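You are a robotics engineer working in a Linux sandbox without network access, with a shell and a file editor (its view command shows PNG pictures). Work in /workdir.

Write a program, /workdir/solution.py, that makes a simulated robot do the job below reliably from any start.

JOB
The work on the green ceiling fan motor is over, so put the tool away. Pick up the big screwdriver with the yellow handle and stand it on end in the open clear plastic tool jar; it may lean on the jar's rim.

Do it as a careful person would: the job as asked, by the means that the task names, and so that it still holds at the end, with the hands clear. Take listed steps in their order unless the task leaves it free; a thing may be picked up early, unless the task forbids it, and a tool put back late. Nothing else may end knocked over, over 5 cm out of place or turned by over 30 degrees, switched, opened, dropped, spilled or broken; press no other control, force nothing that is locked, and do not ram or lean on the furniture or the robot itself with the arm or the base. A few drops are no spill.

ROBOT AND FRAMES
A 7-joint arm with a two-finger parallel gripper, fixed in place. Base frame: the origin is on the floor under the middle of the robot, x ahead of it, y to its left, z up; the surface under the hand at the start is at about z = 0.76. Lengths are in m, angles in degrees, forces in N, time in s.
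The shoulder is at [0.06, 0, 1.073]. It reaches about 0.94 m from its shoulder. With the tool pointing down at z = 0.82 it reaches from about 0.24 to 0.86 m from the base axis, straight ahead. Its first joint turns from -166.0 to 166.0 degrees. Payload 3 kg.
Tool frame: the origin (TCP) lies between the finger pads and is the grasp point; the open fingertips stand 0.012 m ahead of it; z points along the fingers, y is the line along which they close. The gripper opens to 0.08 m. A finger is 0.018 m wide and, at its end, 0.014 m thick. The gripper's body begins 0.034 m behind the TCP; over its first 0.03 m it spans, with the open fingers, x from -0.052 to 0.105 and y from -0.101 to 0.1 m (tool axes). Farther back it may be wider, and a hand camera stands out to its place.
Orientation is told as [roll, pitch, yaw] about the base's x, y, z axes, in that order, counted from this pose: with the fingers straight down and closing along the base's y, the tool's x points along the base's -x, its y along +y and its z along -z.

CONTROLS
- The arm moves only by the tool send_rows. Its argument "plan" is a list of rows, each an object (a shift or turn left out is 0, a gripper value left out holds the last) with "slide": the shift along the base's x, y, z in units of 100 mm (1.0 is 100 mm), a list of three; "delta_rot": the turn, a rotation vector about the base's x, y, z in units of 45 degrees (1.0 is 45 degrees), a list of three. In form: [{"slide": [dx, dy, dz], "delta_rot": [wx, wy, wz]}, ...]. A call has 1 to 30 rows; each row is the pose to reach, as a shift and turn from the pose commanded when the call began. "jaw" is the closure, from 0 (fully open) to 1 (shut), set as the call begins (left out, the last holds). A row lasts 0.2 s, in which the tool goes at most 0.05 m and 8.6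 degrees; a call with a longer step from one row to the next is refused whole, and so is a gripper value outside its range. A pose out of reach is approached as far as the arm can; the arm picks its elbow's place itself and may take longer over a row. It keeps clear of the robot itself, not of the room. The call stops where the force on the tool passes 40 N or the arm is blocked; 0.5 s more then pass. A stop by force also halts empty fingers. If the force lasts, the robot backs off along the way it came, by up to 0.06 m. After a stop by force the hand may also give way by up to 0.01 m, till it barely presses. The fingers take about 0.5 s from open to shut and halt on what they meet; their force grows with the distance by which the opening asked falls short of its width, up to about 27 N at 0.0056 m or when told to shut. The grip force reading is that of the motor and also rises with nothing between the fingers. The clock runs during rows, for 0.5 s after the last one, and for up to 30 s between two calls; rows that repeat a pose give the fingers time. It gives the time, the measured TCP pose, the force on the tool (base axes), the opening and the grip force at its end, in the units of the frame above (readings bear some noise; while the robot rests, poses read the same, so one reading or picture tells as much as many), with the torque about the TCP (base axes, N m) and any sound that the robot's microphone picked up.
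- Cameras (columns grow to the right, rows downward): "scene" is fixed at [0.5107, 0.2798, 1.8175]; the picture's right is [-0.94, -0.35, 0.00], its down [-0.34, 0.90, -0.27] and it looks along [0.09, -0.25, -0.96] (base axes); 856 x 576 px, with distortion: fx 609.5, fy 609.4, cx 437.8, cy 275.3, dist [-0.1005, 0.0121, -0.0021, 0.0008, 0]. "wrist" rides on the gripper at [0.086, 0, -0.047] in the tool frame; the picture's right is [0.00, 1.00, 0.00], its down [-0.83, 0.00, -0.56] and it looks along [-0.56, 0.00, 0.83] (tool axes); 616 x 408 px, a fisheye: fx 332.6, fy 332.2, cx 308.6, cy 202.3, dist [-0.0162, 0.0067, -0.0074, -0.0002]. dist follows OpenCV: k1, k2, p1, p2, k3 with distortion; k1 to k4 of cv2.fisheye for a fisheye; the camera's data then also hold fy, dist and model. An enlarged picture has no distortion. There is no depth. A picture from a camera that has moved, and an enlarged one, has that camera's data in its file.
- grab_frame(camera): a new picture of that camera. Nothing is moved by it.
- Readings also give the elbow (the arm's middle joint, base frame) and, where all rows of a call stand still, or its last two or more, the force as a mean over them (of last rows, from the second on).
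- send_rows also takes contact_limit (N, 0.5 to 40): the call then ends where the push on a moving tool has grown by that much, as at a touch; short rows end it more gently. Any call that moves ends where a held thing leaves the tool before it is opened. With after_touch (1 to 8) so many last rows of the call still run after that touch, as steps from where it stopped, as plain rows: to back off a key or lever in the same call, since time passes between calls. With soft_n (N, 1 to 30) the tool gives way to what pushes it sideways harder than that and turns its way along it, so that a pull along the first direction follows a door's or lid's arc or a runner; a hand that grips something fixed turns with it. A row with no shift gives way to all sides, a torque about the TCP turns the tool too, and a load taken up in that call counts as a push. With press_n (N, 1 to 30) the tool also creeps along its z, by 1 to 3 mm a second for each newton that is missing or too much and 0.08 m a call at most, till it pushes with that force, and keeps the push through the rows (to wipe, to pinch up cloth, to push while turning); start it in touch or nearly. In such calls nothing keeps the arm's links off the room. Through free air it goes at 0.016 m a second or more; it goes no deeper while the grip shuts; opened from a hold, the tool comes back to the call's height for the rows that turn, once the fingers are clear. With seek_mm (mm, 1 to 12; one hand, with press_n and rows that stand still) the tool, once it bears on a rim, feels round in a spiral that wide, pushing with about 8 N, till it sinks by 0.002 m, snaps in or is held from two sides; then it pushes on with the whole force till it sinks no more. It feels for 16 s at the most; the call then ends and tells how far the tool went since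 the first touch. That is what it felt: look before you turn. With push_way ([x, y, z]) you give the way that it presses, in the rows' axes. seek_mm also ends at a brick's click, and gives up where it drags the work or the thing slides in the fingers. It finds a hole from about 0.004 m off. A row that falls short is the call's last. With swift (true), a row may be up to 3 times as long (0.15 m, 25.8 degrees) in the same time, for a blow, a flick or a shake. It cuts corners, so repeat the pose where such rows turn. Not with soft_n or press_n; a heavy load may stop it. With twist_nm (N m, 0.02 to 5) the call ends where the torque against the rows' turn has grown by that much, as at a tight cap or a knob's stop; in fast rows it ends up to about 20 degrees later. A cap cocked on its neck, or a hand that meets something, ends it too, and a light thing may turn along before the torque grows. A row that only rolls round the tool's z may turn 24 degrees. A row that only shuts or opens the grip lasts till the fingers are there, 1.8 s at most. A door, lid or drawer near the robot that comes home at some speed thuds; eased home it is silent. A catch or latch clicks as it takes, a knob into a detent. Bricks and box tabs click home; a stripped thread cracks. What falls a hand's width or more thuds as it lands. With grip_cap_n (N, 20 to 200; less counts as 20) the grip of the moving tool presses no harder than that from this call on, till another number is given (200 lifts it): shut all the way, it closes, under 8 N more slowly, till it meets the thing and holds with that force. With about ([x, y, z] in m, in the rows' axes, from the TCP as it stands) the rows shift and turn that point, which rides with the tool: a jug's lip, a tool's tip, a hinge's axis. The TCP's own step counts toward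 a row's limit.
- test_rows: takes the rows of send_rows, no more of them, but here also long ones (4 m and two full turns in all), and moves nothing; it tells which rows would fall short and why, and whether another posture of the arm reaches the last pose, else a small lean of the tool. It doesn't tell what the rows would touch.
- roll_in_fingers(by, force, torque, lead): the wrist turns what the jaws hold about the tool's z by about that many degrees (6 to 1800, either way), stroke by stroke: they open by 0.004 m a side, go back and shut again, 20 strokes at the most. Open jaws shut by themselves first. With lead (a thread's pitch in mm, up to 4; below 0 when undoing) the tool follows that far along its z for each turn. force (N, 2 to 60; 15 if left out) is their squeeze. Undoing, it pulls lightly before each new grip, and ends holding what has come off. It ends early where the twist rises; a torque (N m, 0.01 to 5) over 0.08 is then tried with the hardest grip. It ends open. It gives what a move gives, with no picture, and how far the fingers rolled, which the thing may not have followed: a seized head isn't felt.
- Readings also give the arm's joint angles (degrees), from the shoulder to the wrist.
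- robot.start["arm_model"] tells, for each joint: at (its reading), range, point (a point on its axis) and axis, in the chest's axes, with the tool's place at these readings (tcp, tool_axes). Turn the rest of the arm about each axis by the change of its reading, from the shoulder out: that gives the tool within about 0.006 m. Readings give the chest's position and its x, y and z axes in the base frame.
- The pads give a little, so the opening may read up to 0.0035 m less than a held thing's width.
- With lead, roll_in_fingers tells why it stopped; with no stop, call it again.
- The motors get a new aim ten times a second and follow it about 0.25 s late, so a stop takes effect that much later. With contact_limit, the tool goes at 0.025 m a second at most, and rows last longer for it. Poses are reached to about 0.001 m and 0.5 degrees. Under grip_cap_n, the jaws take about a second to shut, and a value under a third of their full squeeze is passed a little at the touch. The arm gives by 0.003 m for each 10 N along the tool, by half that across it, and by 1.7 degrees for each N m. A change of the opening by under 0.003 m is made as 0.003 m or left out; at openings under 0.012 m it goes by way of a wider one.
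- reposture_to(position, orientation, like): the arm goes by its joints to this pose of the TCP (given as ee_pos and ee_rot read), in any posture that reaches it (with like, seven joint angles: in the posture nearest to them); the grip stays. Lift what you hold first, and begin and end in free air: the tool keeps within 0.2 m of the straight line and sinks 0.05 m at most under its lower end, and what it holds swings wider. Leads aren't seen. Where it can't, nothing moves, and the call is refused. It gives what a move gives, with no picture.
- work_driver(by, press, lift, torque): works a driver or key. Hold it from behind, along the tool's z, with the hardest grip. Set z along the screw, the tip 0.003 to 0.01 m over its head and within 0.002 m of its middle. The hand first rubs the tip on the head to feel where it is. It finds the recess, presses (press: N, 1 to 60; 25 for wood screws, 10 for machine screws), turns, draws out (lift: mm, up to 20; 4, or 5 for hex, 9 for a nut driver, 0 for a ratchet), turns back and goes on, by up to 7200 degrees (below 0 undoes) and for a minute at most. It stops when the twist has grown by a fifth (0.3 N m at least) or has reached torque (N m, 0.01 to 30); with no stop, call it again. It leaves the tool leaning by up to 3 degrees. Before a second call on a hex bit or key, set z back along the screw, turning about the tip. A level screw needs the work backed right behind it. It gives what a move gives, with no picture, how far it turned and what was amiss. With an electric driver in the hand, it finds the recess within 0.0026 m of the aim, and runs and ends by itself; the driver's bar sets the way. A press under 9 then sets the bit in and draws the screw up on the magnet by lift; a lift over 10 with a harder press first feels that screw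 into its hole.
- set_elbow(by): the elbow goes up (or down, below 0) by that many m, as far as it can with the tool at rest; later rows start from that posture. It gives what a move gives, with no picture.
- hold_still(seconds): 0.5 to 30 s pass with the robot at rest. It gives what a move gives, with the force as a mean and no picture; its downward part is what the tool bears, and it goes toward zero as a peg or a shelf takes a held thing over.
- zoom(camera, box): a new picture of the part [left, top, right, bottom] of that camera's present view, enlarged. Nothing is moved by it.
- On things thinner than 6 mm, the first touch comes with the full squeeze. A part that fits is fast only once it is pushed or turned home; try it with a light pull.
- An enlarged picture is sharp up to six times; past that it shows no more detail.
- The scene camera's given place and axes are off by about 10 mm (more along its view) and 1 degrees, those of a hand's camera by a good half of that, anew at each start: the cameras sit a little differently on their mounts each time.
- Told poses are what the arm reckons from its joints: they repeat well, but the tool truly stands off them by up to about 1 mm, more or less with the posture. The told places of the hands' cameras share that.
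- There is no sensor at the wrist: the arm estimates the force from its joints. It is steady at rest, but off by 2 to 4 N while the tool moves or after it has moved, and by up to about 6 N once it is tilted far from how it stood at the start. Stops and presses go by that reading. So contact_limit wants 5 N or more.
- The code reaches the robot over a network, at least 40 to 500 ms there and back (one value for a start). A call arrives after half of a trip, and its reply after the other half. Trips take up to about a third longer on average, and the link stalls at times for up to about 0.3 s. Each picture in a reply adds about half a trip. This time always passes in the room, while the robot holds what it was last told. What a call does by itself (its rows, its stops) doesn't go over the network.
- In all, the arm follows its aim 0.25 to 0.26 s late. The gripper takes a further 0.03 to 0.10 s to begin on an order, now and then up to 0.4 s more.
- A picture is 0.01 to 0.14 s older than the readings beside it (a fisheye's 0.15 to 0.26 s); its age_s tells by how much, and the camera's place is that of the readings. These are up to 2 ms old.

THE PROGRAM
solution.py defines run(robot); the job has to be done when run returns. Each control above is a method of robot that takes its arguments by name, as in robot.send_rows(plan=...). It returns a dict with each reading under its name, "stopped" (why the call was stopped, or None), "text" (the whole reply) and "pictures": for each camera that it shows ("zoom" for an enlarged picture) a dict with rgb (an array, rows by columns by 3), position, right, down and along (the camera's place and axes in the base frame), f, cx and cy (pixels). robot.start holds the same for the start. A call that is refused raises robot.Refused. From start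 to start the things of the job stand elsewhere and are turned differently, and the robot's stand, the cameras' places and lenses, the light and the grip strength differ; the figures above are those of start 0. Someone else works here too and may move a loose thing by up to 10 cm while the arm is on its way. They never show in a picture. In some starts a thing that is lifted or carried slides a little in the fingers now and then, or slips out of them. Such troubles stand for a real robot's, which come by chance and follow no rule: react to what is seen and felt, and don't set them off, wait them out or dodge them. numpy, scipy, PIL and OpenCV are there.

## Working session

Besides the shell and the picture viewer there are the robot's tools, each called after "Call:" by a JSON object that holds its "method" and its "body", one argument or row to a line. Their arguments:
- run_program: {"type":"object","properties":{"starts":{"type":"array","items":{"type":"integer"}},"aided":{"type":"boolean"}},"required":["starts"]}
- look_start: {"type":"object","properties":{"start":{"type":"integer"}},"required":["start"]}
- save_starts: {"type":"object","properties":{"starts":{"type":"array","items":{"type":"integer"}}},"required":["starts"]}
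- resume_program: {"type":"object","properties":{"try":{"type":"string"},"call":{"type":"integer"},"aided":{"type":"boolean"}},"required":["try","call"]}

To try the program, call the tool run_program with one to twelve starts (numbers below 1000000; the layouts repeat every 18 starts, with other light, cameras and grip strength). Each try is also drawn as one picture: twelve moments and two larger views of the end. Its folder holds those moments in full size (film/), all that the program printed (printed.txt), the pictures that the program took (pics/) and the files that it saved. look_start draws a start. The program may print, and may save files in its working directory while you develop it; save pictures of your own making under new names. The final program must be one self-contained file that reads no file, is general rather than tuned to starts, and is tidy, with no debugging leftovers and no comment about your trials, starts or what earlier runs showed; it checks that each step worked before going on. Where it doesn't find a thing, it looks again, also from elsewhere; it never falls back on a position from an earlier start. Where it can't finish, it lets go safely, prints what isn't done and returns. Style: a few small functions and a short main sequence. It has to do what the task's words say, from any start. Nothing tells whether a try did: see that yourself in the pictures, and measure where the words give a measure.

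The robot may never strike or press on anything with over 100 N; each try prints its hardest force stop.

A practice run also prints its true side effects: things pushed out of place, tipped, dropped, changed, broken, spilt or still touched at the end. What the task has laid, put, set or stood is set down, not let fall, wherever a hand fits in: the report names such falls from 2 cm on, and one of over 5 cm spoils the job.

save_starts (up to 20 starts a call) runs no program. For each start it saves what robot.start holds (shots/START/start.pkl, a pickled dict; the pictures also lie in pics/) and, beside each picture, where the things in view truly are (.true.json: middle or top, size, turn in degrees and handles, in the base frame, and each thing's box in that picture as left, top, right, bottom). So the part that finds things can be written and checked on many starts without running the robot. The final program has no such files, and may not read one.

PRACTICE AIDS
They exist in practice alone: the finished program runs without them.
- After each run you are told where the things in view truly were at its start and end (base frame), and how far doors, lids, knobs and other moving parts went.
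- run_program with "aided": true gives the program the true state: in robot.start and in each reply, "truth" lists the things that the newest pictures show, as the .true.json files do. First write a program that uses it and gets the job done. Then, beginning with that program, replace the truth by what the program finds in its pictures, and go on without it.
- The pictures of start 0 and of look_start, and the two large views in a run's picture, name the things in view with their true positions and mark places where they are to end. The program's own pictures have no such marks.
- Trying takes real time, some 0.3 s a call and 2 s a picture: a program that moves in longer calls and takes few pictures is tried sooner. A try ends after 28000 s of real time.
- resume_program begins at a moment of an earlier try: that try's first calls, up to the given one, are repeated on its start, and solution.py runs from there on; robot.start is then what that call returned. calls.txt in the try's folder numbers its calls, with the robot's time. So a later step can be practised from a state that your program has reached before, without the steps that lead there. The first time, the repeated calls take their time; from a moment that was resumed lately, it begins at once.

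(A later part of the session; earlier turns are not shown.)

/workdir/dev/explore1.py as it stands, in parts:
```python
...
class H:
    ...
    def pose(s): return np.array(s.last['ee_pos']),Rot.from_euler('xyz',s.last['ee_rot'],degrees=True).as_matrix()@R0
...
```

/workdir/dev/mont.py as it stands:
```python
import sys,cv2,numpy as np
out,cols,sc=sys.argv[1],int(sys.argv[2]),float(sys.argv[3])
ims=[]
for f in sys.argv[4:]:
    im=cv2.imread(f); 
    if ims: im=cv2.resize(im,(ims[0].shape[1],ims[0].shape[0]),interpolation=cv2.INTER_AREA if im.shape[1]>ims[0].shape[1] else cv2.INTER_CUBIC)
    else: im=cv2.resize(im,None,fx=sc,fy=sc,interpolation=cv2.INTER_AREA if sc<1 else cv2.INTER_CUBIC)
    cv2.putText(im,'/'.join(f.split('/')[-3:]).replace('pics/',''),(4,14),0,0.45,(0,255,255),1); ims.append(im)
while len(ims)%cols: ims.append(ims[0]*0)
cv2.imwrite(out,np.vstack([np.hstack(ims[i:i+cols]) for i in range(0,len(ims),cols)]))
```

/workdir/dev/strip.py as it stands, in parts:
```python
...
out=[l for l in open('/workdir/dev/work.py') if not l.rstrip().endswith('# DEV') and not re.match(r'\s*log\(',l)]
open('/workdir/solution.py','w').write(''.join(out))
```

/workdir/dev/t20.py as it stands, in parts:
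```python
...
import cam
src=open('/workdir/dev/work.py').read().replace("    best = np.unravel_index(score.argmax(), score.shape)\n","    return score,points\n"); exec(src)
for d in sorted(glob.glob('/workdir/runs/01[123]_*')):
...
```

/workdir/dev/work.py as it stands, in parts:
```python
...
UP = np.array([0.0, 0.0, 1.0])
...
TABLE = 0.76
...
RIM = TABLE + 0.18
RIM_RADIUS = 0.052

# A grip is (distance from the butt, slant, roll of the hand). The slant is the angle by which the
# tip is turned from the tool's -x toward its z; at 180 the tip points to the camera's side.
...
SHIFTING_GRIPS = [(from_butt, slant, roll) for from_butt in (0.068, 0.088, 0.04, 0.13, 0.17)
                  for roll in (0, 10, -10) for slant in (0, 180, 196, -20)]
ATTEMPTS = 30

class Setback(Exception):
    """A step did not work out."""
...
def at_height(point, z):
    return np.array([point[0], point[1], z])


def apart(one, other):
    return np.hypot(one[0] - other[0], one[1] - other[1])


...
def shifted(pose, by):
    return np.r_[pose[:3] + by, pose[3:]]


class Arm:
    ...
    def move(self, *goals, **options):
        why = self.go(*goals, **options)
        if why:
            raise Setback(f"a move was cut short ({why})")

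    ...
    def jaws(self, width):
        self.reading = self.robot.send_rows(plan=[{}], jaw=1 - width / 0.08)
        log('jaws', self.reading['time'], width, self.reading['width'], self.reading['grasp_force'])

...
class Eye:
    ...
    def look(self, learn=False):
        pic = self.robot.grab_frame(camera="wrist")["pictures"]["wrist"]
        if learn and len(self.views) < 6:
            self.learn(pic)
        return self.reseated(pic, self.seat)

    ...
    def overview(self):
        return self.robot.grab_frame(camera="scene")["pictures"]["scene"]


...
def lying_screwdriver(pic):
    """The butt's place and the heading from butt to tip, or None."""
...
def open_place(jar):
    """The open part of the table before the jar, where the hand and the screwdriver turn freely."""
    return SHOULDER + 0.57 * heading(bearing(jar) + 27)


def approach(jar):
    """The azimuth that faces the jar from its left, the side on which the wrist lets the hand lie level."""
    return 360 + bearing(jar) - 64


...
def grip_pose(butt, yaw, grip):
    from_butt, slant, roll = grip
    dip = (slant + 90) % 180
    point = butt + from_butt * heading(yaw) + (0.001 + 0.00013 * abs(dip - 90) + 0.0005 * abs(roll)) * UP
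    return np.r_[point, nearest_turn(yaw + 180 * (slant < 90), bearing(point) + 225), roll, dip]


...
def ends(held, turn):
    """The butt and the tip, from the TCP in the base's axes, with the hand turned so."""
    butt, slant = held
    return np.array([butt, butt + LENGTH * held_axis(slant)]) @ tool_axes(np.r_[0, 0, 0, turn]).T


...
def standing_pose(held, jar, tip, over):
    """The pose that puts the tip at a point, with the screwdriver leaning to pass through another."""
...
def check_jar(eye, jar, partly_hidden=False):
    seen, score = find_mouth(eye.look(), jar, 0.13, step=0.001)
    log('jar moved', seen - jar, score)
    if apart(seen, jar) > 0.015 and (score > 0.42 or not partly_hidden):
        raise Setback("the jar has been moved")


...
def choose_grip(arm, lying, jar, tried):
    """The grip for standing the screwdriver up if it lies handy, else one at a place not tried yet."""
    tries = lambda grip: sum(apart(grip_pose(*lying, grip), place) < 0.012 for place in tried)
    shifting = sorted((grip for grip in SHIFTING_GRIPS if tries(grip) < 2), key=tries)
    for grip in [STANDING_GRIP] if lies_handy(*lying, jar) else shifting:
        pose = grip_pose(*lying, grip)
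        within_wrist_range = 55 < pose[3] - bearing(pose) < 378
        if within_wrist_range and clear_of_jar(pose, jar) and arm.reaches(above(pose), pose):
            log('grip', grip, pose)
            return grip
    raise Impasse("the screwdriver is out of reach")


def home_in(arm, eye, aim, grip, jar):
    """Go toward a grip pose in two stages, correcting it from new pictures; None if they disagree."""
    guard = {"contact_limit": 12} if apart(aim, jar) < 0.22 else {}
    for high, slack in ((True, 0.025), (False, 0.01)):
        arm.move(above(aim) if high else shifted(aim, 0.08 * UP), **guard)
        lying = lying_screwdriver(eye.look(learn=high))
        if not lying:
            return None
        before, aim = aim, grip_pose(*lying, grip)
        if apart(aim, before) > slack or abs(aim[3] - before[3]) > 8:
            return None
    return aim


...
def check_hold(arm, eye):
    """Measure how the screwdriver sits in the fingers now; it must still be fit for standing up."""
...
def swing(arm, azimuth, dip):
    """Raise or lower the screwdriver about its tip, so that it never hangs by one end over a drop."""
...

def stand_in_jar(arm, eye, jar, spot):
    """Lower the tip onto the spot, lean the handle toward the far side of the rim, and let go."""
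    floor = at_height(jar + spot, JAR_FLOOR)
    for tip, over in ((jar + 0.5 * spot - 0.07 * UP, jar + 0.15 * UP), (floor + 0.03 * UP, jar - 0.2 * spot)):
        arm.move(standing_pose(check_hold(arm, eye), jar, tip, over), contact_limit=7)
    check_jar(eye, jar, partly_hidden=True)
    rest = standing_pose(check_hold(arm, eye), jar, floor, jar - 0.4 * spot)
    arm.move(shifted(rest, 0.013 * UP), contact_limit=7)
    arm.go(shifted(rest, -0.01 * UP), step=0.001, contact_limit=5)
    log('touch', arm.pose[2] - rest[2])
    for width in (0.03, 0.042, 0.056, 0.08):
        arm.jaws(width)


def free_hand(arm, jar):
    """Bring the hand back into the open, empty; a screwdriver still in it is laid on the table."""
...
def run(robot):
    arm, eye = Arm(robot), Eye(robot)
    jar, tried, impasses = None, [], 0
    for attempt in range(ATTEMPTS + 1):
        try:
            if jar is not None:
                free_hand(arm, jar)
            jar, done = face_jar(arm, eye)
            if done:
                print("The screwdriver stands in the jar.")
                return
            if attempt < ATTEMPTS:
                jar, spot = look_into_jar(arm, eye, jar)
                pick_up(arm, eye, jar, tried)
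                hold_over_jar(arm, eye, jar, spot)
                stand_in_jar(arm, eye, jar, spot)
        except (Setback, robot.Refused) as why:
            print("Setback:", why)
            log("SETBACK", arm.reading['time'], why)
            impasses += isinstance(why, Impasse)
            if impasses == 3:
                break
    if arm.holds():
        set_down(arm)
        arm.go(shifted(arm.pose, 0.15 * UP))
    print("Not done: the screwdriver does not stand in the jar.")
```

```bash
cd /workdir && grep -v "^mouth\|^seat" runs/025_start133/log.txt | cut -c1-215 | sed -n 5,60p; ls runs/025_start133/pics | grep png | head -24 | tr '\n' ' '
```

```text
spot [0.0195 0.0325 0.    ]
go 133.9 [  0.502    0.2687   1.18   297.2793   0.      85.    ] [-0.0009  0.0001 -0.0002 -0.1619  0.1992 -0.    ] w 0.08 F [-0.6, 1.0, -1.1] q [14.0, -8.6, 17.8, 111.9, -2.4, 76.5, -84.9] None
lying? 0.8199 0.80992675 [  0.9085   0.1822 157.0101  -0.2436]
lying? 1.3768 0 [  0.8166   0.2215 336.6668  -0.3138]
grip (0.068, 180, -10) [  0.8459   0.2087   0.7784 157.0101 -10.      90.    ]
go 151.5 [  0.8459   0.2087   1.01   157.0101 -10.      88.    ] [-0.0058  0.0009  0.0021  2.0446  0.206  -0.0296] w 0.08 F [-0.8, 0.8, -0.6] q [11.8, 65.1, 3.7, 25.5, 5.9, 85.7, 33.8] None
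SETBACK 151.5 a move was cut short (out of reach)
jaws 152.4 0.08 0.08 0.0
go 157.7 [  0.502    0.2687   1.18   297.2793   0.      60.    ] [ 0.0002  0.0001  0.0007 -0.0299 -0.0863 -0.4   ] w 0.08 F [0.9, -0.2, -2.2] q [19.0, -5.1, 22.0, 109.9, -27.7, 83.5, -71.0] None
go 161.1 [  0.7799   0.1975   1.12   297.4109   0.      40.    ] [ 0.0004 -0.0006 -0.0001  0.1891  0.     -0.1   ] w 0.08 F [-1.3, -0.1, -2.9] q [18.9, 36.1, 12.1, 68.5, -57.8, 83.3, -77.4] None
standing? 0.003
go 163.8 [  0.8225   0.0999   1.04   297.425    0.      40.    ] [ 0.0001 -0.0004 -0.0003  0.2517  0.0641 -0.1   ] w 0.08 F [-0.4, -1.0, -3.1] q [11.3, 39.2, 8.5, 74.6, -60.1, 69.8, -75.8] None
go 166.4 [  0.8433   0.0599   1.04   297.425    0.      40.    ] [-0.0002 -0.0006 -0.0004  0.175   0.     -0.1   ] w 0.08 F [-1.1, 0.2, -2.3] q [8.5, 41.2, 7.4, 71.8, -59.9, 67.2, -78.9] None
spot [0.0195 0.0325 0.    ]
go 171.6 [  0.502    0.2687   1.18   297.2793   0.      85.    ] [-0.0004  0.0003  0.      0.3388  0.1992 -0.2   ] w 0.08 F [-0.4, 0.9, -0.9] q [12.2, -8.6, 19.6, 111.8, -2.4, 76.5, -85.4] None
lying? 0.802 0.82050323 [  0.9085   0.1822 157.0208  -0.2278]
lying? 1.3571 0 [  0.8166   0.2215 336.6702  -0.3129]
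grip (0.088, 180, -10) [  0.8274   0.2165   0.7784 157.0208 -10.      90.    ]
go 188.9 [  0.8274   0.2165   1.01   157.0208 -10.      88.    ] [-0.0002  0.0002  0.0001  0.0127  0.1067 -0.1317] w 0.08 F [-1.0, -1.0, 0.2] q [12.5, 52.7, 2.5, 48.1, 7.5, 75.1, 35.0] None
lying? 0.5825 0.7991426 [  0.9015   0.1801 157.0388   0.2616]
lying? 1.1272 0 [  0.8088   0.2194 337.0444   0.1672]
go 197.1 [  0.8205   0.2144   0.8584 157.0388 -10.      90.    ] [ 0.     -0.0002  0.0003 -0.1744 -0.0999 -0.2031] w 0.08 F [-0.3, -0.7, 2.3] q [12.8, 56.4, 2.3, 64.3, 7.8, 53.6, 32.8] None
lying? 0.7053 0.6573241 [  0.903    0.1795 157.2106   0.5373]
lying? 0.9101 0.010917187 [  0.8115   0.2179 337.2525   0.4688]
jaws 198.6 0.0448 0.045 0.2
go 199.7 [  0.8218   0.2136   0.8284 157.2106 -10.      90.    ] [ 0.0002 -0.      0.0005  0.2894  0.      0.    ] w 0.045 F [-1.3, -0.4, 1.0] q [12.8, 59.6, 2.3, 63.0, 7.7, 51.7, 31.9] None
go 202.8 [  0.8218   0.2136   0.7784 157.2106 -10.      90.    ] [-0.0005 -0.0003 -0.0001  0.2894  0.      0.    ] w 0.045 F [-0.7, -0.4, 0.7] q [12.9, 65.3, 2.4, 60.3, 7.8, 48.8, 31.5] None
jaws 203.9 0 0.0239 22.5
go 205.4 [  0.5787   0.2399   0.8133 117.2793   0.      90.    ] [  0.1873  -0.02     0.0005  34.0563 -10.0999   0.2031] w 0.0 F [0.4, 0.4, 1.4] q [13.7, 49.4, 3.3, 84.9, 7.2, 38.8, 39.0] stopped in row 5: the held 
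SETBACK 205.4 a move was cut short (stopped in row 5: the held thing left the tool; the commanded pose is now the measured one)
jaws 206.5 0.05 0.05 0.1
go 208.6 [  0.766    0.2199   1.01   151.3356 -10.0999  90.2031] [-0.0005 -0.0002  0.0009  0.0178  0.0001  0.1016] w 0.05 F [-2.3, -0.2, -0.1] q [13.8, 33.3, 2.7, 81.7, 6.5, 57.8, 41.5] None
jaws 209.7 0.08 0.08 0.1
go 215.1 [  0.502    0.2687   1.18   297.2793   0.      60.    ] [-0.0003 -0.0002 -0.0002 -0.079   0.173  -0.1002] w 0.08 F [0.5, 1.2, -1.1] q [18.0, -5.4, 22.9, 110.3, -27.4, 83.0, -71.1] None
go 218.6 [  0.7799   0.1975   1.12   297.4109   0.      40.    ] [-0.      0.0001 -0.0002 -0.0808  0.1924 -0.1004] w 0.08 F [0.5, 1.3, -1.8] q [18.4, 36.3, 12.9, 68.4, -58.2, 83.6, -77.1] None
standing? 0.0035969003
go 220.7 [  0.8206   0.0989   1.04   297.3571   0.      40.    ] [-0.      0.0002  0.0001  0.0497  0.2566 -0.1007] w 0.08 F [0.8, 0.2, -1.1] q [10.7, 38.8, 9.3, 75.3, -60.5, 69.9, -75.2] None
go 223.3 [  0.8413   0.059    1.04   297.3571   0.      40.    ] [-0.0004 -0.0002  0.0002  0.0497  0.2566 -0.1007] w 0.08 F [0.3, -1.7, -3.1] q [7.9, 40.6, 8.2, 72.6, -60.4, 67.3, -78.3] None
spot [0.0185 0.033  0.    ]
go 227.8 [  0.5023   0.2682   1.18   297.2113   0.      85.    ] [-0.0002  0.0004  0.0002  0.1706 -0.1992 -0.2   ] w 0.08 F [-0.4, 0.3, -1.2] q [11.4, -8.4, 20.3, 111.4, -2.3, 77.0, -85.4] None
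lying? 0.7835 0.82858515 [  0.9053   0.2126 163.3629  -0.3432]
lying? 1.3625 0.021973848 [  0.8094   0.2417 342.9525  -0.5117]
grip (0.068, -20, 0) [  0.8401   0.2321   0.776  343.3629   0.      70.    ]
go 245.4 [  0.8401   0.2321   1.01   343.3629   0.      70.    ] [-0.0003 -0.0007 -0.0004 -0.0306 -0.1882  0.1999] w 0.08 F [-0.3, -2.2, -0.3] q [7.3, 46.8, 18.2, 63.8, -29.4, 57.2, -132.1] None
lying? 0.7894 0.72491884 [  0.8963   0.2089 162.9418   0.2444]
lying? 1.3925 0.035295486 [  0.7995   0.2385 343.0278   0.1035]
go 252.9 [  0.8313   0.2289   0.856  342.9418   0.      70.    ] [-0.0005 -0.0001  0.0003 -0.1096 -0.1882  0.1999] w 0.08 F [0.1, -1.5, -0.6] q [8.1, 55.6, 14.3, 70.7, -34.1, 42.2, -125.2] None
lying? 0.6703 0.6716273 [  0.8963   0.2089 162.8872   0.067 ]
lying? 1.2684 0 [  0.7999   0.2383 343.1274   0.0447]
jaws 254.4 0.0448 0.045 0.1
go 255.5 [  0.8313   0.2289   0.826  342.8872   0.      70.    ] [ 0.0001  0.0002  0.0005 -0.0549 -0.1882  0.1999] w 0.045 F [0.5, -0.4, -1.1] q [8.6, 58.7, 13.5, 69.3, -34.8, 40.4, -124.4] None
go 258.6 [  0.8313   0.2289   0.776  342.8872   0.      70.    ] [-0.0002 -0.0002  0.0002 -0.021  -0.0941  0.2   ] w 0.045 F [0.5, -0.2, -0.2] q [9.6, 64.6, 12.2, 65.9, -35.7, 37.7, -123.3] None
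jaws 260.2 0 0.0226 22.8
go 262.9 [  0.5872   0.221    0.811  297.2113   0.      70.    ] [ 0.0414  0.0114  0.0004 23.7614  0.4692 -0.2007] w 0.0 F [0.4, -1.1, -2.2] q [20.2, 32.5, 3.1, 116.1, -44.0, 28.1, -79.6] stopped in row 11: the held
SETBACK 262.9 a move was cut short (stopped in row 11: the held thing left the tool; the commanded pose is now the measured one)
jaws 264.2 0.05 0.0502 0.0
088_wrist.png 089_scene.png 091_wrist.png 095_wrist.png 096_zoom.png 099_wrist.png 100_scene.png 110_scene.png 112_wrist.png 116_wrist.png 117_zoom.png 119_wrist.png 120_scene.png 128_wrist.png 130_wrist.png 142_scene.png 144_wrist.png 147_wrist.png 148_zoom.png 151_wrist.png 152_scene.png 159_wrist.png 161_wrist.png 172_scene.png 
```

```bash
cd /workdir && python3 dev/mont.py /tmp/m.png 2 1.1 runs/025_start133/pics/{091,130,144,161}_wrist.png
```

```text
(no output)
```

View /tmp/m.png

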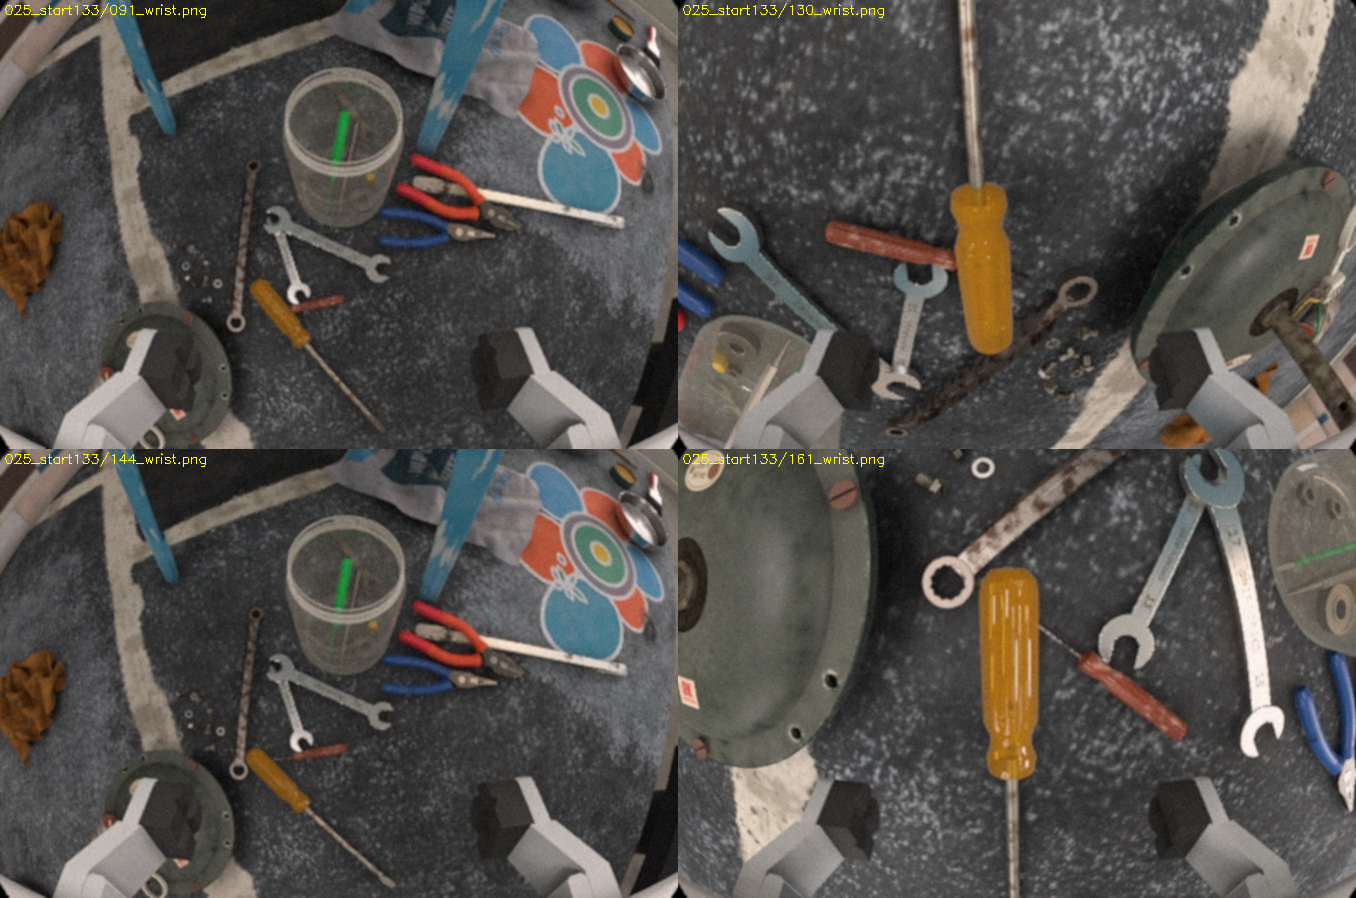

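```bash
cd /workdir && python3 - <<'P'
s=open('dev/work.py').read()
def rep(a,b):
    global s
    assert s.count(a)==1,(s.count(a),a)
    s=s.replace(a,b)
rep('if apart(aim, jar) < 0.22 else {}','if apart(aim, open_place(jar)) > 0.15 else {}')
rep('''    """The grip for standing the screwdriver up if it lies handy, else one at a place not tried yet."""
    tries = lambda grip: sum(apart(grip_pose(*lying, grip), place) < 0.012 for place in tried)
    shifting = sorted((grip for grip in SHIFTING_GRIPS if tries(grip) < 2), key=tries)
''','''    """The standing grip if the screwdriver lies handy, else an untried one away from the things by the jar."""
    tries = lambda grip: sum(apart(grip_pose(*lying, grip), place) < 0.012 for place in tried)
    crowding = lambda grip: max(CROWDED - apart(grip_pose(*lying, grip), jar), 0)
    shifting = sorted((g for g in SHIFTING_GRIPS if tries(g) < 2), key=lambda g: (tries(g), crowding(g)))
''')
rep('RIM_RADIUS = 0.052\n','RIM_RADIUS = 0.052\nCROWDED = 0.23  # Other tools lie about this far round the jar.\n')
open('dev/work.py','w').write(s)
P
cat > dev/droptest.py <<'P'
import sys
s=open('/workdir/dev/work.py').read()
hook='''
_hold=hold_over_jar; _n=[0]
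def hold_over_jar(arm, eye, jar, spot):
    if _n[0]>0: return _hold(arm, eye, jar, spot)
    swing(arm, approach(jar), arm.held[1])
    rng=np.random.default_rng(int(arm.robot.start["pictures"]["scene"]["rgb"].sum()))
    entry = jar + 0.025 * UP + 0.3 * spot
    back = at_height(arm.pose[:3] - jar, 0); back /= np.linalg.norm(back)
    over = standing_pose(check_hold(arm, eye), jar, entry, entry + UP - 0.05*back + 0.04*np.r_[rng.normal(size=2),0])
    d=rng.uniform(*%s)
    _n[0]+=1
    arm.move(shifted(arm.pose, 0.03 * UP), shifted(over, d*back - UP*max(d-0.18,0)*0.55))
    print("TEST DROP at",round(d,3))
    arm.jaws(0.03); arm.jaws(0)
    raise Setback("test drop")
''' % sys.argv[1]
open('/workdir/solution.py','w').write(s.replace("ATTEMPTS = 30","ATTEMPTS = 12")+hook)
P
python3 dev/droptest.py "(0.06,0.32)"
```

```text
(no output)
```

Call:
{"method": "run_program", "body": {
  "starts": [131,132,134,135,141,142,120,121,123,125]
}}

```text
start 131: the program ran to its end; ended at 182 s after 116 calls; force stops 0; side effects: none; picture: runs/027_start131/film.png
truly, at the start (base frame, m): yellow screwdriver middle [0.543, 0.331, 0.772], turned -176.0 degrees; plastic jar middle [0.815, 0.067, 0.85], turned -90.0 degrees
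truly, at the end (base frame, m): yellow screwdriver middle [0.82, 0.062, 0.876], turned 71.0 degrees; plastic jar middle [0.816, 0.066, 0.85], turned -90.0 degrees; small screwdriver middle [0.792, 0.248, 0.765], turned 64.0 degrees; green screwdriver middle [0.825, 0.069, 0.814], turned 102.0 degrees; cover screw middle [0.892, 0.308, 0.801], turned -90.0 degrees; big spanner middle [0.796, 0.147, 0.766], turned -177.0 degrees; centre punch middle [0.811, 0.064, 0.802], turned 103.0 degrees; small spanner middle [0.831, 0.185, 0.762], turned 138.0 degrees; brown wire middle [0.885, 0.416, 0.828]; blue pliers middle [0.671, 0.072, 0.766], turned -159.0 degrees; yellow wire middle [0.893, 0.417, 0.828]; blue pliers handle middle [0.686, 0.06, 0.766], turned to 0.0 degrees (shut 0.0, open 32.0); old bearing middle [0.782, 0.075, 0.769], turned -90.0 degrees; ring spanner middle [0.884, 0.191, 0.767], turned -62.0 degrees; hex screw middle [0.897, 0.282, 0.764], turned 145.0 degrees; green motor shaft middle [0.893, 0.392, 0.794], turned to -0.0 degrees (shut 0.0, open 360.0)
truly, parts that move: blue pliers handle turns from 0 (shut) to 32 (open) degrees: 0 at the start, 0 to 0 on the way, 0 at the end; green motor shaft turns from 0 (shut) to 360 (open) degrees: -0 at the start, -0 to -0 on the way, -0 at the end; red pliers handle turns from 0 (shut) to 32 (open) degrees: -0 at the start, -0 to -0 on the way, -0 at the end
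TEST DROP at 0.209
Setback: test drop
The screwdriver stands in the jar.

start 132: the program ran to its end; ended at 261 s after 157 calls; force stops 0; side effects: none; picture: runs/027_start132/film.png
truly, at the start (base frame, m): yellow screwdriver middle [0.611, 0.368, 0.772], turned -71.0 degrees; plastic jar middle [0.865, 0.067, 0.85], turned -90.0 degrees
truly, at the end (base frame, m): yellow screwdriver middle [0.868, 0.063, 0.874], turned 66.0 degrees; plastic jar middle [0.866, 0.067, 0.85], turned -90.0 degrees; green screwdriver middle [0.875, 0.069, 0.814], turned 103.0 degrees; small screwdriver middle [0.842, 0.248, 0.765], turned 64.0 degrees; centre punch middle [0.86, 0.065, 0.802], turned 104.0 degrees; big spanner middle [0.847, 0.146, 0.766], turned -178.0 degrees; cover screw middle [0.942, 0.308, 0.801], turned -90.0 degrees; small spanner middle [0.881, 0.185, 0.762], turned 138.0 degrees; blue pliers middle [0.721, 0.072, 0.766], turned -159.0 degrees; old bearing middle [0.832, 0.075, 0.769], turned -90.0 degrees; blue pliers handle middle [0.736, 0.06, 0.766], turned to 0.0 degrees (shut 0.0, open 32.0); ring spanner middle [0.934, 0.191, 0.767], turned -62.0 degrees; cover screw middle [0.871, 0.437, 0.801], turned -90.0 degrees; wire connector middle [0.836, 0.045, 0.772], turned -90.0 degrees; red pliers middle [0.71, 0.02, 0.77], turned -179.0 degrees; hex screw middle [0.947, 0.282, 0.764], turned 145.0 degrees
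truly, parts that move: blue pliers handle turns from 0 (shut) to 32 (open) degrees: 0 at the start, 0 to 0 on the way, 0 at the end; green motor shaft turns from 0 (shut) to 360 (open) degrees: -0 at the start, -0 to -0 on the way, -0 at the end; red pliers handle turns from 0 (shut) to 32 (open) degrees: -0 at the start, -0 to -0 on the way, -0 at the end
Setback: a move was cut short (stopped in row 8: the held thing left the tool; the commanded pose is now the measured one)
Setback: a move was cut short (stopped in row 9: the held thing left the tool; the commanded pose is now the measured one)
Setback: a move was cut short (stopped in row 24: the held thing left the tool; the commanded pose is now the measured one)
The screwdriver stands in the jar.

start 134: the program ran to its end; ended at 212 s after 120 calls; force stops 0; side effects: none; picture: runs/027_start134/film.png
truly, at the start (base frame, m): yellow screwdriver middle [0.535, 0.47, 0.772], turned 170.0 degrees; plastic jar middle [0.815, 0.067, 0.85], turned -90.0 degrees
truly, at the end (base frame, m): yellow screwdriver middle [0.818, 0.064, 0.876], turned -12.0 degrees; plastic jar middle [0.821, 0.063, 0.85], turned -93.0 degrees; small screwdriver middle [0.801, 0.271, 0.765], turned 65.0 degrees; green screwdriver middle [0.829, 0.065, 0.814], turned 98.0 degrees; cover screw middle [0.892, 0.308, 0.801], turned -90.0 degrees; big spanner middle [0.796, 0.147, 0.766], turned -177.0 degrees; centre punch middle [0.815, 0.061, 0.802], turned 100.0 degrees; small spanner middle [0.831, 0.185, 0.762], turned 138.0 degrees; brown wire middle [0.885, 0.416, 0.828]; yellow wire middle [0.893, 0.417, 0.828]; cover screw middle [0.821, 0.437, 0.801], turned -90.0 degrees; blue pliers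 middle [0.671, 0.072, 0.766], turned -159.0 degrees; ring spanner middle [0.884, 0.191, 0.767], turned -62.0 degrees; old bearing middle [0.787, 0.073, 0.769], turned -93.0 degrees; blue pliers handle middle [0.686, 0.06, 0.766], turned to 0.0 degrees (shut 0.0, open 32.0); hex screw middle [0.897, 0.282, 0.764], turned 145.0 degrees
truly, parts that move: blue pliers handle turns from 0 (shut) to 32 (open) degrees: 0 at the start, 0 to 0 on the way, 0 at the end; green motor shaft turns from 0 (shut) to 360 (open) degrees: -0 at the start, -0 to -0 on the way, -0 at the end; red pliers handle turns from 0 (shut) to 32 (open) degrees: -0 at the start, -0 to -0 on the way, -0 at the end
TEST DROP at 0.228
Setback: test drop
The screwdriver stands in the jar.

start 135: the program ran to its end; ended at 199 s after 106 calls; force stops 0; side effects: none; picture: runs/027_start135/film.png
truly, at the start (base frame, m): yellow screwdriver middle [0.686, 0.39, 0.772], turned -97.0 degrees; plastic jar middle [0.815, 0.067, 0.85], turned -90.0 degrees
truly, at the end (base frame, m): yellow screwdriver middle [0.821, 0.063, 0.875], turned 73.0 degrees; plastic jar middle [0.816, 0.067, 0.85], turned -90.0 degrees; small screwdriver middle [0.792, 0.248, 0.765], turned 64.0 degrees; cover screw middle [0.892, 0.308, 0.801], turned -90.0 degrees; green screwdriver middle [0.825, 0.069, 0.814], turned 103.0 degrees; brown wire middle [0.885, 0.416, 0.828]; big spanner middle [0.795, 0.155, 0.766], turned 176.0 degrees; yellow wire middle [0.893, 0.417, 0.828]; cover screw middle [0.821, 0.437, 0.801], turned -90.0 degrees; small spanner middle [0.831, 0.185, 0.762], turned 138.0 degrees; centre punch middle [0.81, 0.065, 0.802], turned 104.0 degrees; blue pliers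 middle [0.671, 0.072, 0.766], turned -159.0 degrees; ring spanner middle [0.884, 0.191, 0.767], turned -62.0 degrees; green motor shaft middle [0.893, 0.392, 0.794], turned to -0.0 degrees (shut 0.0, open 360.0); green fan motor middle [0.893, 0.392, 0.79], turned -90.0 degrees; old bearing middle [0.782, 0.075, 0.769], turned -90.0 degrees
truly, parts that move: blue pliers handle turns from 0 (shut) to 32 (open) degrees: 0 at the start, 0 to 0 on the way, 0 at the end; green motor shaft turns from 0 (shut) to 360 (open) degrees: -0 at the start, -0 to -0 on the way, -0 at the end; red pliers handle turns from 0 (shut) to 32 (open) degrees: -0 at the start, -0 to -0 on the way, -0 at the end
TEST DROP at 0.151
Setback: test drop
The screwdriver stands in the jar.

start 141: the program ran to its end; ended at 126 s after 259 calls; force stops 0; side effects: none; picture: runs/027_start141/film.png
truly, at the start (base frame, m): yellow screwdriver middle [0.552, 0.399, 0.772], turned -53.0 degrees; plastic jar middle [0.815, 0.067, 0.85], turned -90.0 degrees
truly, at the end (base frame, m): yellow screwdriver middle [0.927, 0.288, 0.772], turned -178.0 degrees; plastic jar middle [0.815, 0.067, 0.85], turned -90.0 degrees
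truly, parts that move: blue pliers handle turns from 0 (shut) to 32 (open) degrees: 0 at the start, 0 to 0 on the way, 0 at the end; green motor shaft turns from 0 (shut) to 360 (open) degrees: -0 at the start, -0 to -0 on the way, -0 at the end; red pliers handle turns from 0 (shut) to 32 (open) degrees: -0 at the start, -0 to -0 on the way, -0 at the end
TEST DROP at 0.171
Setback: test drop
Setback: the screwdriver is out of reach
Setback: the screwdriver is out of reach
Setback: the screwdriver is out of reach
Not done: the screwdriver does not stand in the jar.

start 142: the program ran to its end; ended at 113 s after 167 calls; force stops 0; side effects: blade screw was pushed out of place; blade screw was pushed out of place; washer was pushed out of place; picture: runs/027_start142/film.png
truly, at the start (base frame, m): yellow screwdriver middle [0.529, 0.334, 0.772], turned 180.0 degrees; plastic jar middle [0.815, 0.017, 0.85], turned -90.0 degrees; pry bar middle [0.558, -0.087, 0.767], turned -162.0 degrees
truly, at the end (base frame, m): yellow screwdriver middle [0.964, 0.175, 0.775], turned -147.0 degrees; plastic jar middle [0.816, 0.017, 0.85], turned -90.0 degrees
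truly, parts that move: blue pliers handle turns from 0 (shut) to 32 (open) degrees: 0 at the start, 0 to 0 on the way, 0 at the end; green motor shaft turns from 0 (shut) to 360 (open) degrees: -0 at the start, -0 to -0 on the way, -0 at the end; red pliers handle turns from 0 (shut) to 32 (open) degrees: -0 at the start, -0 to -0 on the way, -0 at the end
TEST DROP at 0.241
Setback: test drop
Setback: the screwdriver is out of reach
Setback: the screwdriver is out of reach
Setback: the screwdriver is out of reach
Not done: the screwdriver does not stand in the jar.

start 120: the program ran to its end; ended at 132 s after 98 calls; force stops 0; side effects: blade screw was pushed out of place; picture: runs/027_start120/film.png
truly, at the start (base frame, m): yellow screwdriver middle [0.617, 0.369, 0.772], turned -92.0 degrees; plastic jar middle [0.815, 0.067, 0.85], turned -90.0 degrees
truly, at the end (base frame, m): yellow screwdriver middle [0.862, 0.198, 0.779], turned -163.0 degrees; plastic jar middle [0.815, 0.067, 0.85], turned -90.0 degrees
truly, parts that move: blue pliers handle turns from 0 (shut) to 32 (open) degrees: 0 at the start, 0 to 0 on the way, 0 at the end; green motor shaft turns from 0 (shut) to 360 (open) degrees: -0 at the start, -0 to -0 on the way, -0 at the end; red pliers handle turns from 0 (shut) to 32 (open) degrees: -0 at the start, -0 to -0 on the way, -0 at the end
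TEST DROP at 0.107
Setback: test drop
Setback: the screwdriver is out of reach
Setback: the screwdriver is out of reach
Setback: the screwdriver is out of reach
Not done: the screwdriver does not stand in the jar.

start 121: the program ran to its end; ended at 182 s after 106 calls; force stops 0; side effects: none; picture: runs/027_start121/film.png
truly, at the start (base frame, m): yellow screwdriver middle [0.629, 0.231, 0.772], turned -64.0 degrees; plastic jar middle [0.815, 0.017, 0.85], turned -90.0 degrees
truly, at the end (base frame, m): yellow screwdriver middle [0.822, 0.013, 0.875], turned 76.0 degrees; plastic jar middle [0.816, 0.017, 0.85], turned -90.0 degrees; small screwdriver middle [0.792, 0.198, 0.765], turned 64.0 degrees; green screwdriver middle [0.821, 0.018, 0.814], turned 99.0 degrees; cover screw middle [0.892, 0.258, 0.801], turned -90.0 degrees; big spanner middle [0.796, 0.097, 0.766], turned -177.0 degrees; centre punch middle [0.811, 0.015, 0.802], turned 104.0 degrees; small spanner middle [0.831, 0.135, 0.762], turned 138.0 degrees; cover screw middle [0.821, 0.387, 0.801], turned -90.0 degrees; ring spanner middle [0.884, 0.141, 0.767], turned -62.0 degrees; blue pliers middle [0.671, 0.022, 0.766], turned -159.0 degrees; old bearing middle [0.782, 0.024, 0.769], turned -90.0 degrees; hex screw middle [0.897, 0.232, 0.764], turned 145.0 degrees; green motor shaft middle [0.893, 0.342, 0.794], turned to -0.0 degrees (shut 0.0, open 360.0); blue pliers handle middle [0.686, 0.01, 0.766], turned to -0.0 degrees (shut 0.0, open 32.0); green wire middle [0.929, 0.376, 0.831]
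truly, parts that move: blue pliers handle turns from 0 (shut) to 32 (open) degrees: 0 at the start, 0 to 0 on the way, -0 at the end; green motor shaft turns from 0 (shut) to 360 (open) degrees: -0 at the start, -0 to -0 on the way, -0 at the end; red pliers handle turns from 0 (shut) to 32 (open) degrees: -0 at the start, -0 to 0.1 on the way, 0 at the end
TEST DROP at 0.202
Setback: test drop
The screwdriver stands in the jar.

start 123: the program ran to its end; ended at 449 s after 479 calls; force stops 0; side effects: none; picture: runs/027_start123/film.png
truly, at the start (base frame, m): yellow screwdriver middle [0.552, 0.399, 0.772], turned -53.0 degrees; plastic jar middle [0.815, 0.067, 0.85], turned -90.0 degrees
truly, at the end (base frame, m): yellow screwdriver middle [0.854, 0.234, 0.779], turned 171.0 degrees; plastic jar middle [0.814, 0.061, 0.85], turned -92.0 degrees; cover screw middle [0.892, 0.308, 0.801], turned -90.0 degrees; ring spanner middle [0.887, 0.192, 0.767], turned -63.0 degrees; small spanner middle [0.831, 0.185, 0.762], turned 138.0 degrees; small screwdriver middle [0.792, 0.248, 0.765], turned 64.0 degrees; hex screw middle [0.897, 0.282, 0.764], turned 145.0 degrees; hex screw middle [0.912, 0.263, 0.764], turned 45.0 degrees; hex screw middle [0.92, 0.246, 0.764], turned -135.0 degrees; brown wire middle [0.885, 0.416, 0.828]; yellow wire middle [0.893, 0.417, 0.828]; green screwdriver middle [0.824, 0.063, 0.814], turned 102.0 degrees; hex screw middle [0.931, 0.272, 0.764], turned 55.0 degrees; hex screw middle [0.947, 0.239, 0.765], turned -116.0 degrees; big spanner middle [0.796, 0.147, 0.766], turned -177.0 degrees; small washer middle [0.949, 0.26, 0.761], turned -90.0 degrees
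truly, parts that move: blue pliers handle turns from 0 (shut) to 32 (open) degrees: 0 at the start, 0 to 0 on the way, 0 at the end; green motor shaft turns from 0 (shut) to 360 (open) degrees: -0 at the start, -0 to -0 on the way, -0 at the end; red pliers handle turns from 0 (shut) to 32 (open) degrees: -0 at the start, -0 to -0 on the way, -0 at the end
TEST DROP at 0.099
Setback: test drop
Setback: the screwdriver is out of reach
Setback: the screwdriver is out of reach
Setback: the screwdriver is out of reach
Not done: the screwdriver does not stand in the jar.

start 125: the program ran to its end; ended at 183 s after 105 calls; force stops 0; side effects: none; picture: runs/027_start125/film.png
truly, at the start (base frame, m): yellow screwdriver middle [0.561, 0.427, 0.772], turned 157.0 degrees; plastic jar middle [0.865, 0.067, 0.85], turned -90.0 degrees
truly, at the end (base frame, m): yellow screwdriver middle [0.874, 0.062, 0.875], turned 72.0 degrees; plastic jar middle [0.868, 0.067, 0.85], turned -92.0 degrees; small screwdriver middle [0.842, 0.248, 0.765], turned 64.0 degrees; cover screw middle [0.942, 0.308, 0.801], turned -90.0 degrees; green screwdriver middle [0.877, 0.069, 0.814], turned 101.0 degrees; brown wire middle [0.935, 0.416, 0.828]; big spanner middle [0.845, 0.148, 0.766], turned -178.0 degrees; centre punch middle [0.862, 0.065, 0.802], turned 102.0 degrees; small spanner middle [0.881, 0.185, 0.762], turned 138.0 degrees; cover screw middle [0.871, 0.437, 0.801], turned -90.0 degrees; ring spanner middle [0.935, 0.191, 0.767], turned -62.0 degrees; green motor shaft middle [0.943, 0.392, 0.794], turned to -0.0 degrees (shut 0.0, open 360.0); blue pliers middle [0.721, 0.072, 0.766], turned -159.0 degrees; green wire middle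 [0.979, 0.425, 0.831]; old bearing middle [0.834, 0.076, 0.769], turned -92.0 degrees; green fan motor middle [0.943, 0.392, 0.79], turned -90.0 degrees
truly, parts that move: green motor shaft turns from 0 (shut) to 360 (open) degrees: -0 at the start, -0 to -0 on the way, -0 at the end; blue pliers handle turns from 0 (shut) to 32 (open) degrees: 0 at the start, 0 to 0 on the way, 0 at the end; red pliers handle turns from 0 (shut) to 32 (open) degrees: -0 at the start, -0 to -0 on the way, -0 at the end
TEST DROP at 0.196
Setback: test drop
The screwdriver stands in the jar.
```

```bash
cd /workdir && python3 - <<'P'
s=open('dev/work.py').read()
i=s.index('def hold_over_jar('); j=s.index('def stand_in_jar(')
s=s[:i]+'''def hold_over_jar(arm, eye, jar, spot):
    """Raise the screwdriver and bring its tip over the mouth. On the way it leans toward the open table."""
    entry = jar + 0.025 * UP + 0.3 * spot
    back = at_height(open_place(jar) - jar, 0) / apart(open_place(jar), jar)
    leaning = lambda distance: standing_pose(arm.held, jar, entry + distance * back,
                                             entry + (distance + 0.27) * back + UP)
    swing(arm, approach(jar), arm.held[1] + 15)
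    check_hold(arm, eye)
    arm.move(shifted(arm.pose, 0.03 * UP), leaning(0.17))
    check_jar(eye, jar)
    check_hold(arm, eye)
    arm.move(leaning(0.08), standing_pose(arm.held, jar, entry, entry + UP), step=0.025)


'''+s[j:]
open('dev/work.py','w').write(s)
P
cat > dev/droptest.py <<'P'
import sys
s=open('/workdir/dev/work.py').read()
hook='''
_hold=hold_over_jar; _n=[0]
def hold_over_jar(arm, eye, jar, spot):
    if _n[0]>=%s: return _hold(arm, eye, jar, spot)
    rng=np.random.default_rng(int(arm.robot.start["pictures"]["scene"]["rgb"].sum())+_n[0])
    entry = jar + 0.025 * UP + 0.3 * spot
    back = at_height(open_place(jar) - jar, 0) / apart(open_place(jar), jar)
    leaning = lambda distance: standing_pose(arm.held, jar, entry + distance * back, entry + (distance + 0.27) * back + UP)
    swing(arm, approach(jar), arm.held[1] + 15)
    check_hold(arm, eye)
    W=[shifted(arm.pose, 0.03 * UP), leaning(0.17), leaning(0.08), standing_pose(arm.held, jar, entry, entry + UP)]
    t=rng.uniform(*%s); k=int(t); goal=W[k]+(t-k)*(W[k+1]-W[k])
    _n[0]+=1
    arm.move(*W[:k+1],goal)
    tip=goal[:3]+ends(arm.held,goal[3:])[1]
    arm.jaws(0.027); arm.jaws(0)
    free_hand(arm,jar)
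    l=lying_screwdriver(eye.look()) or lying_screwdriver(eye.overview())
    print("DROP t %%.2f d %%.3f h %%.2f ->"%%(t,apart(tip,jar),tip[2]-TABLE), l and (np.round((l[0]-jar)[:2],2),round(l[1])))
    raise Setback("test drop")
''' % (sys.argv[1],sys.argv[2])
open('/workdir/solution.py','w').write(s.replace("ATTEMPTS = 30","ATTEMPTS = 14").replace('print("Setback:", why)','print("Setback:", str(why)[:50]) if "test" not in str(why) else 0')+hook)
P
python3 dev/droptest.py 4 "(0.3,2.3)"
```

```text
(no output)
```

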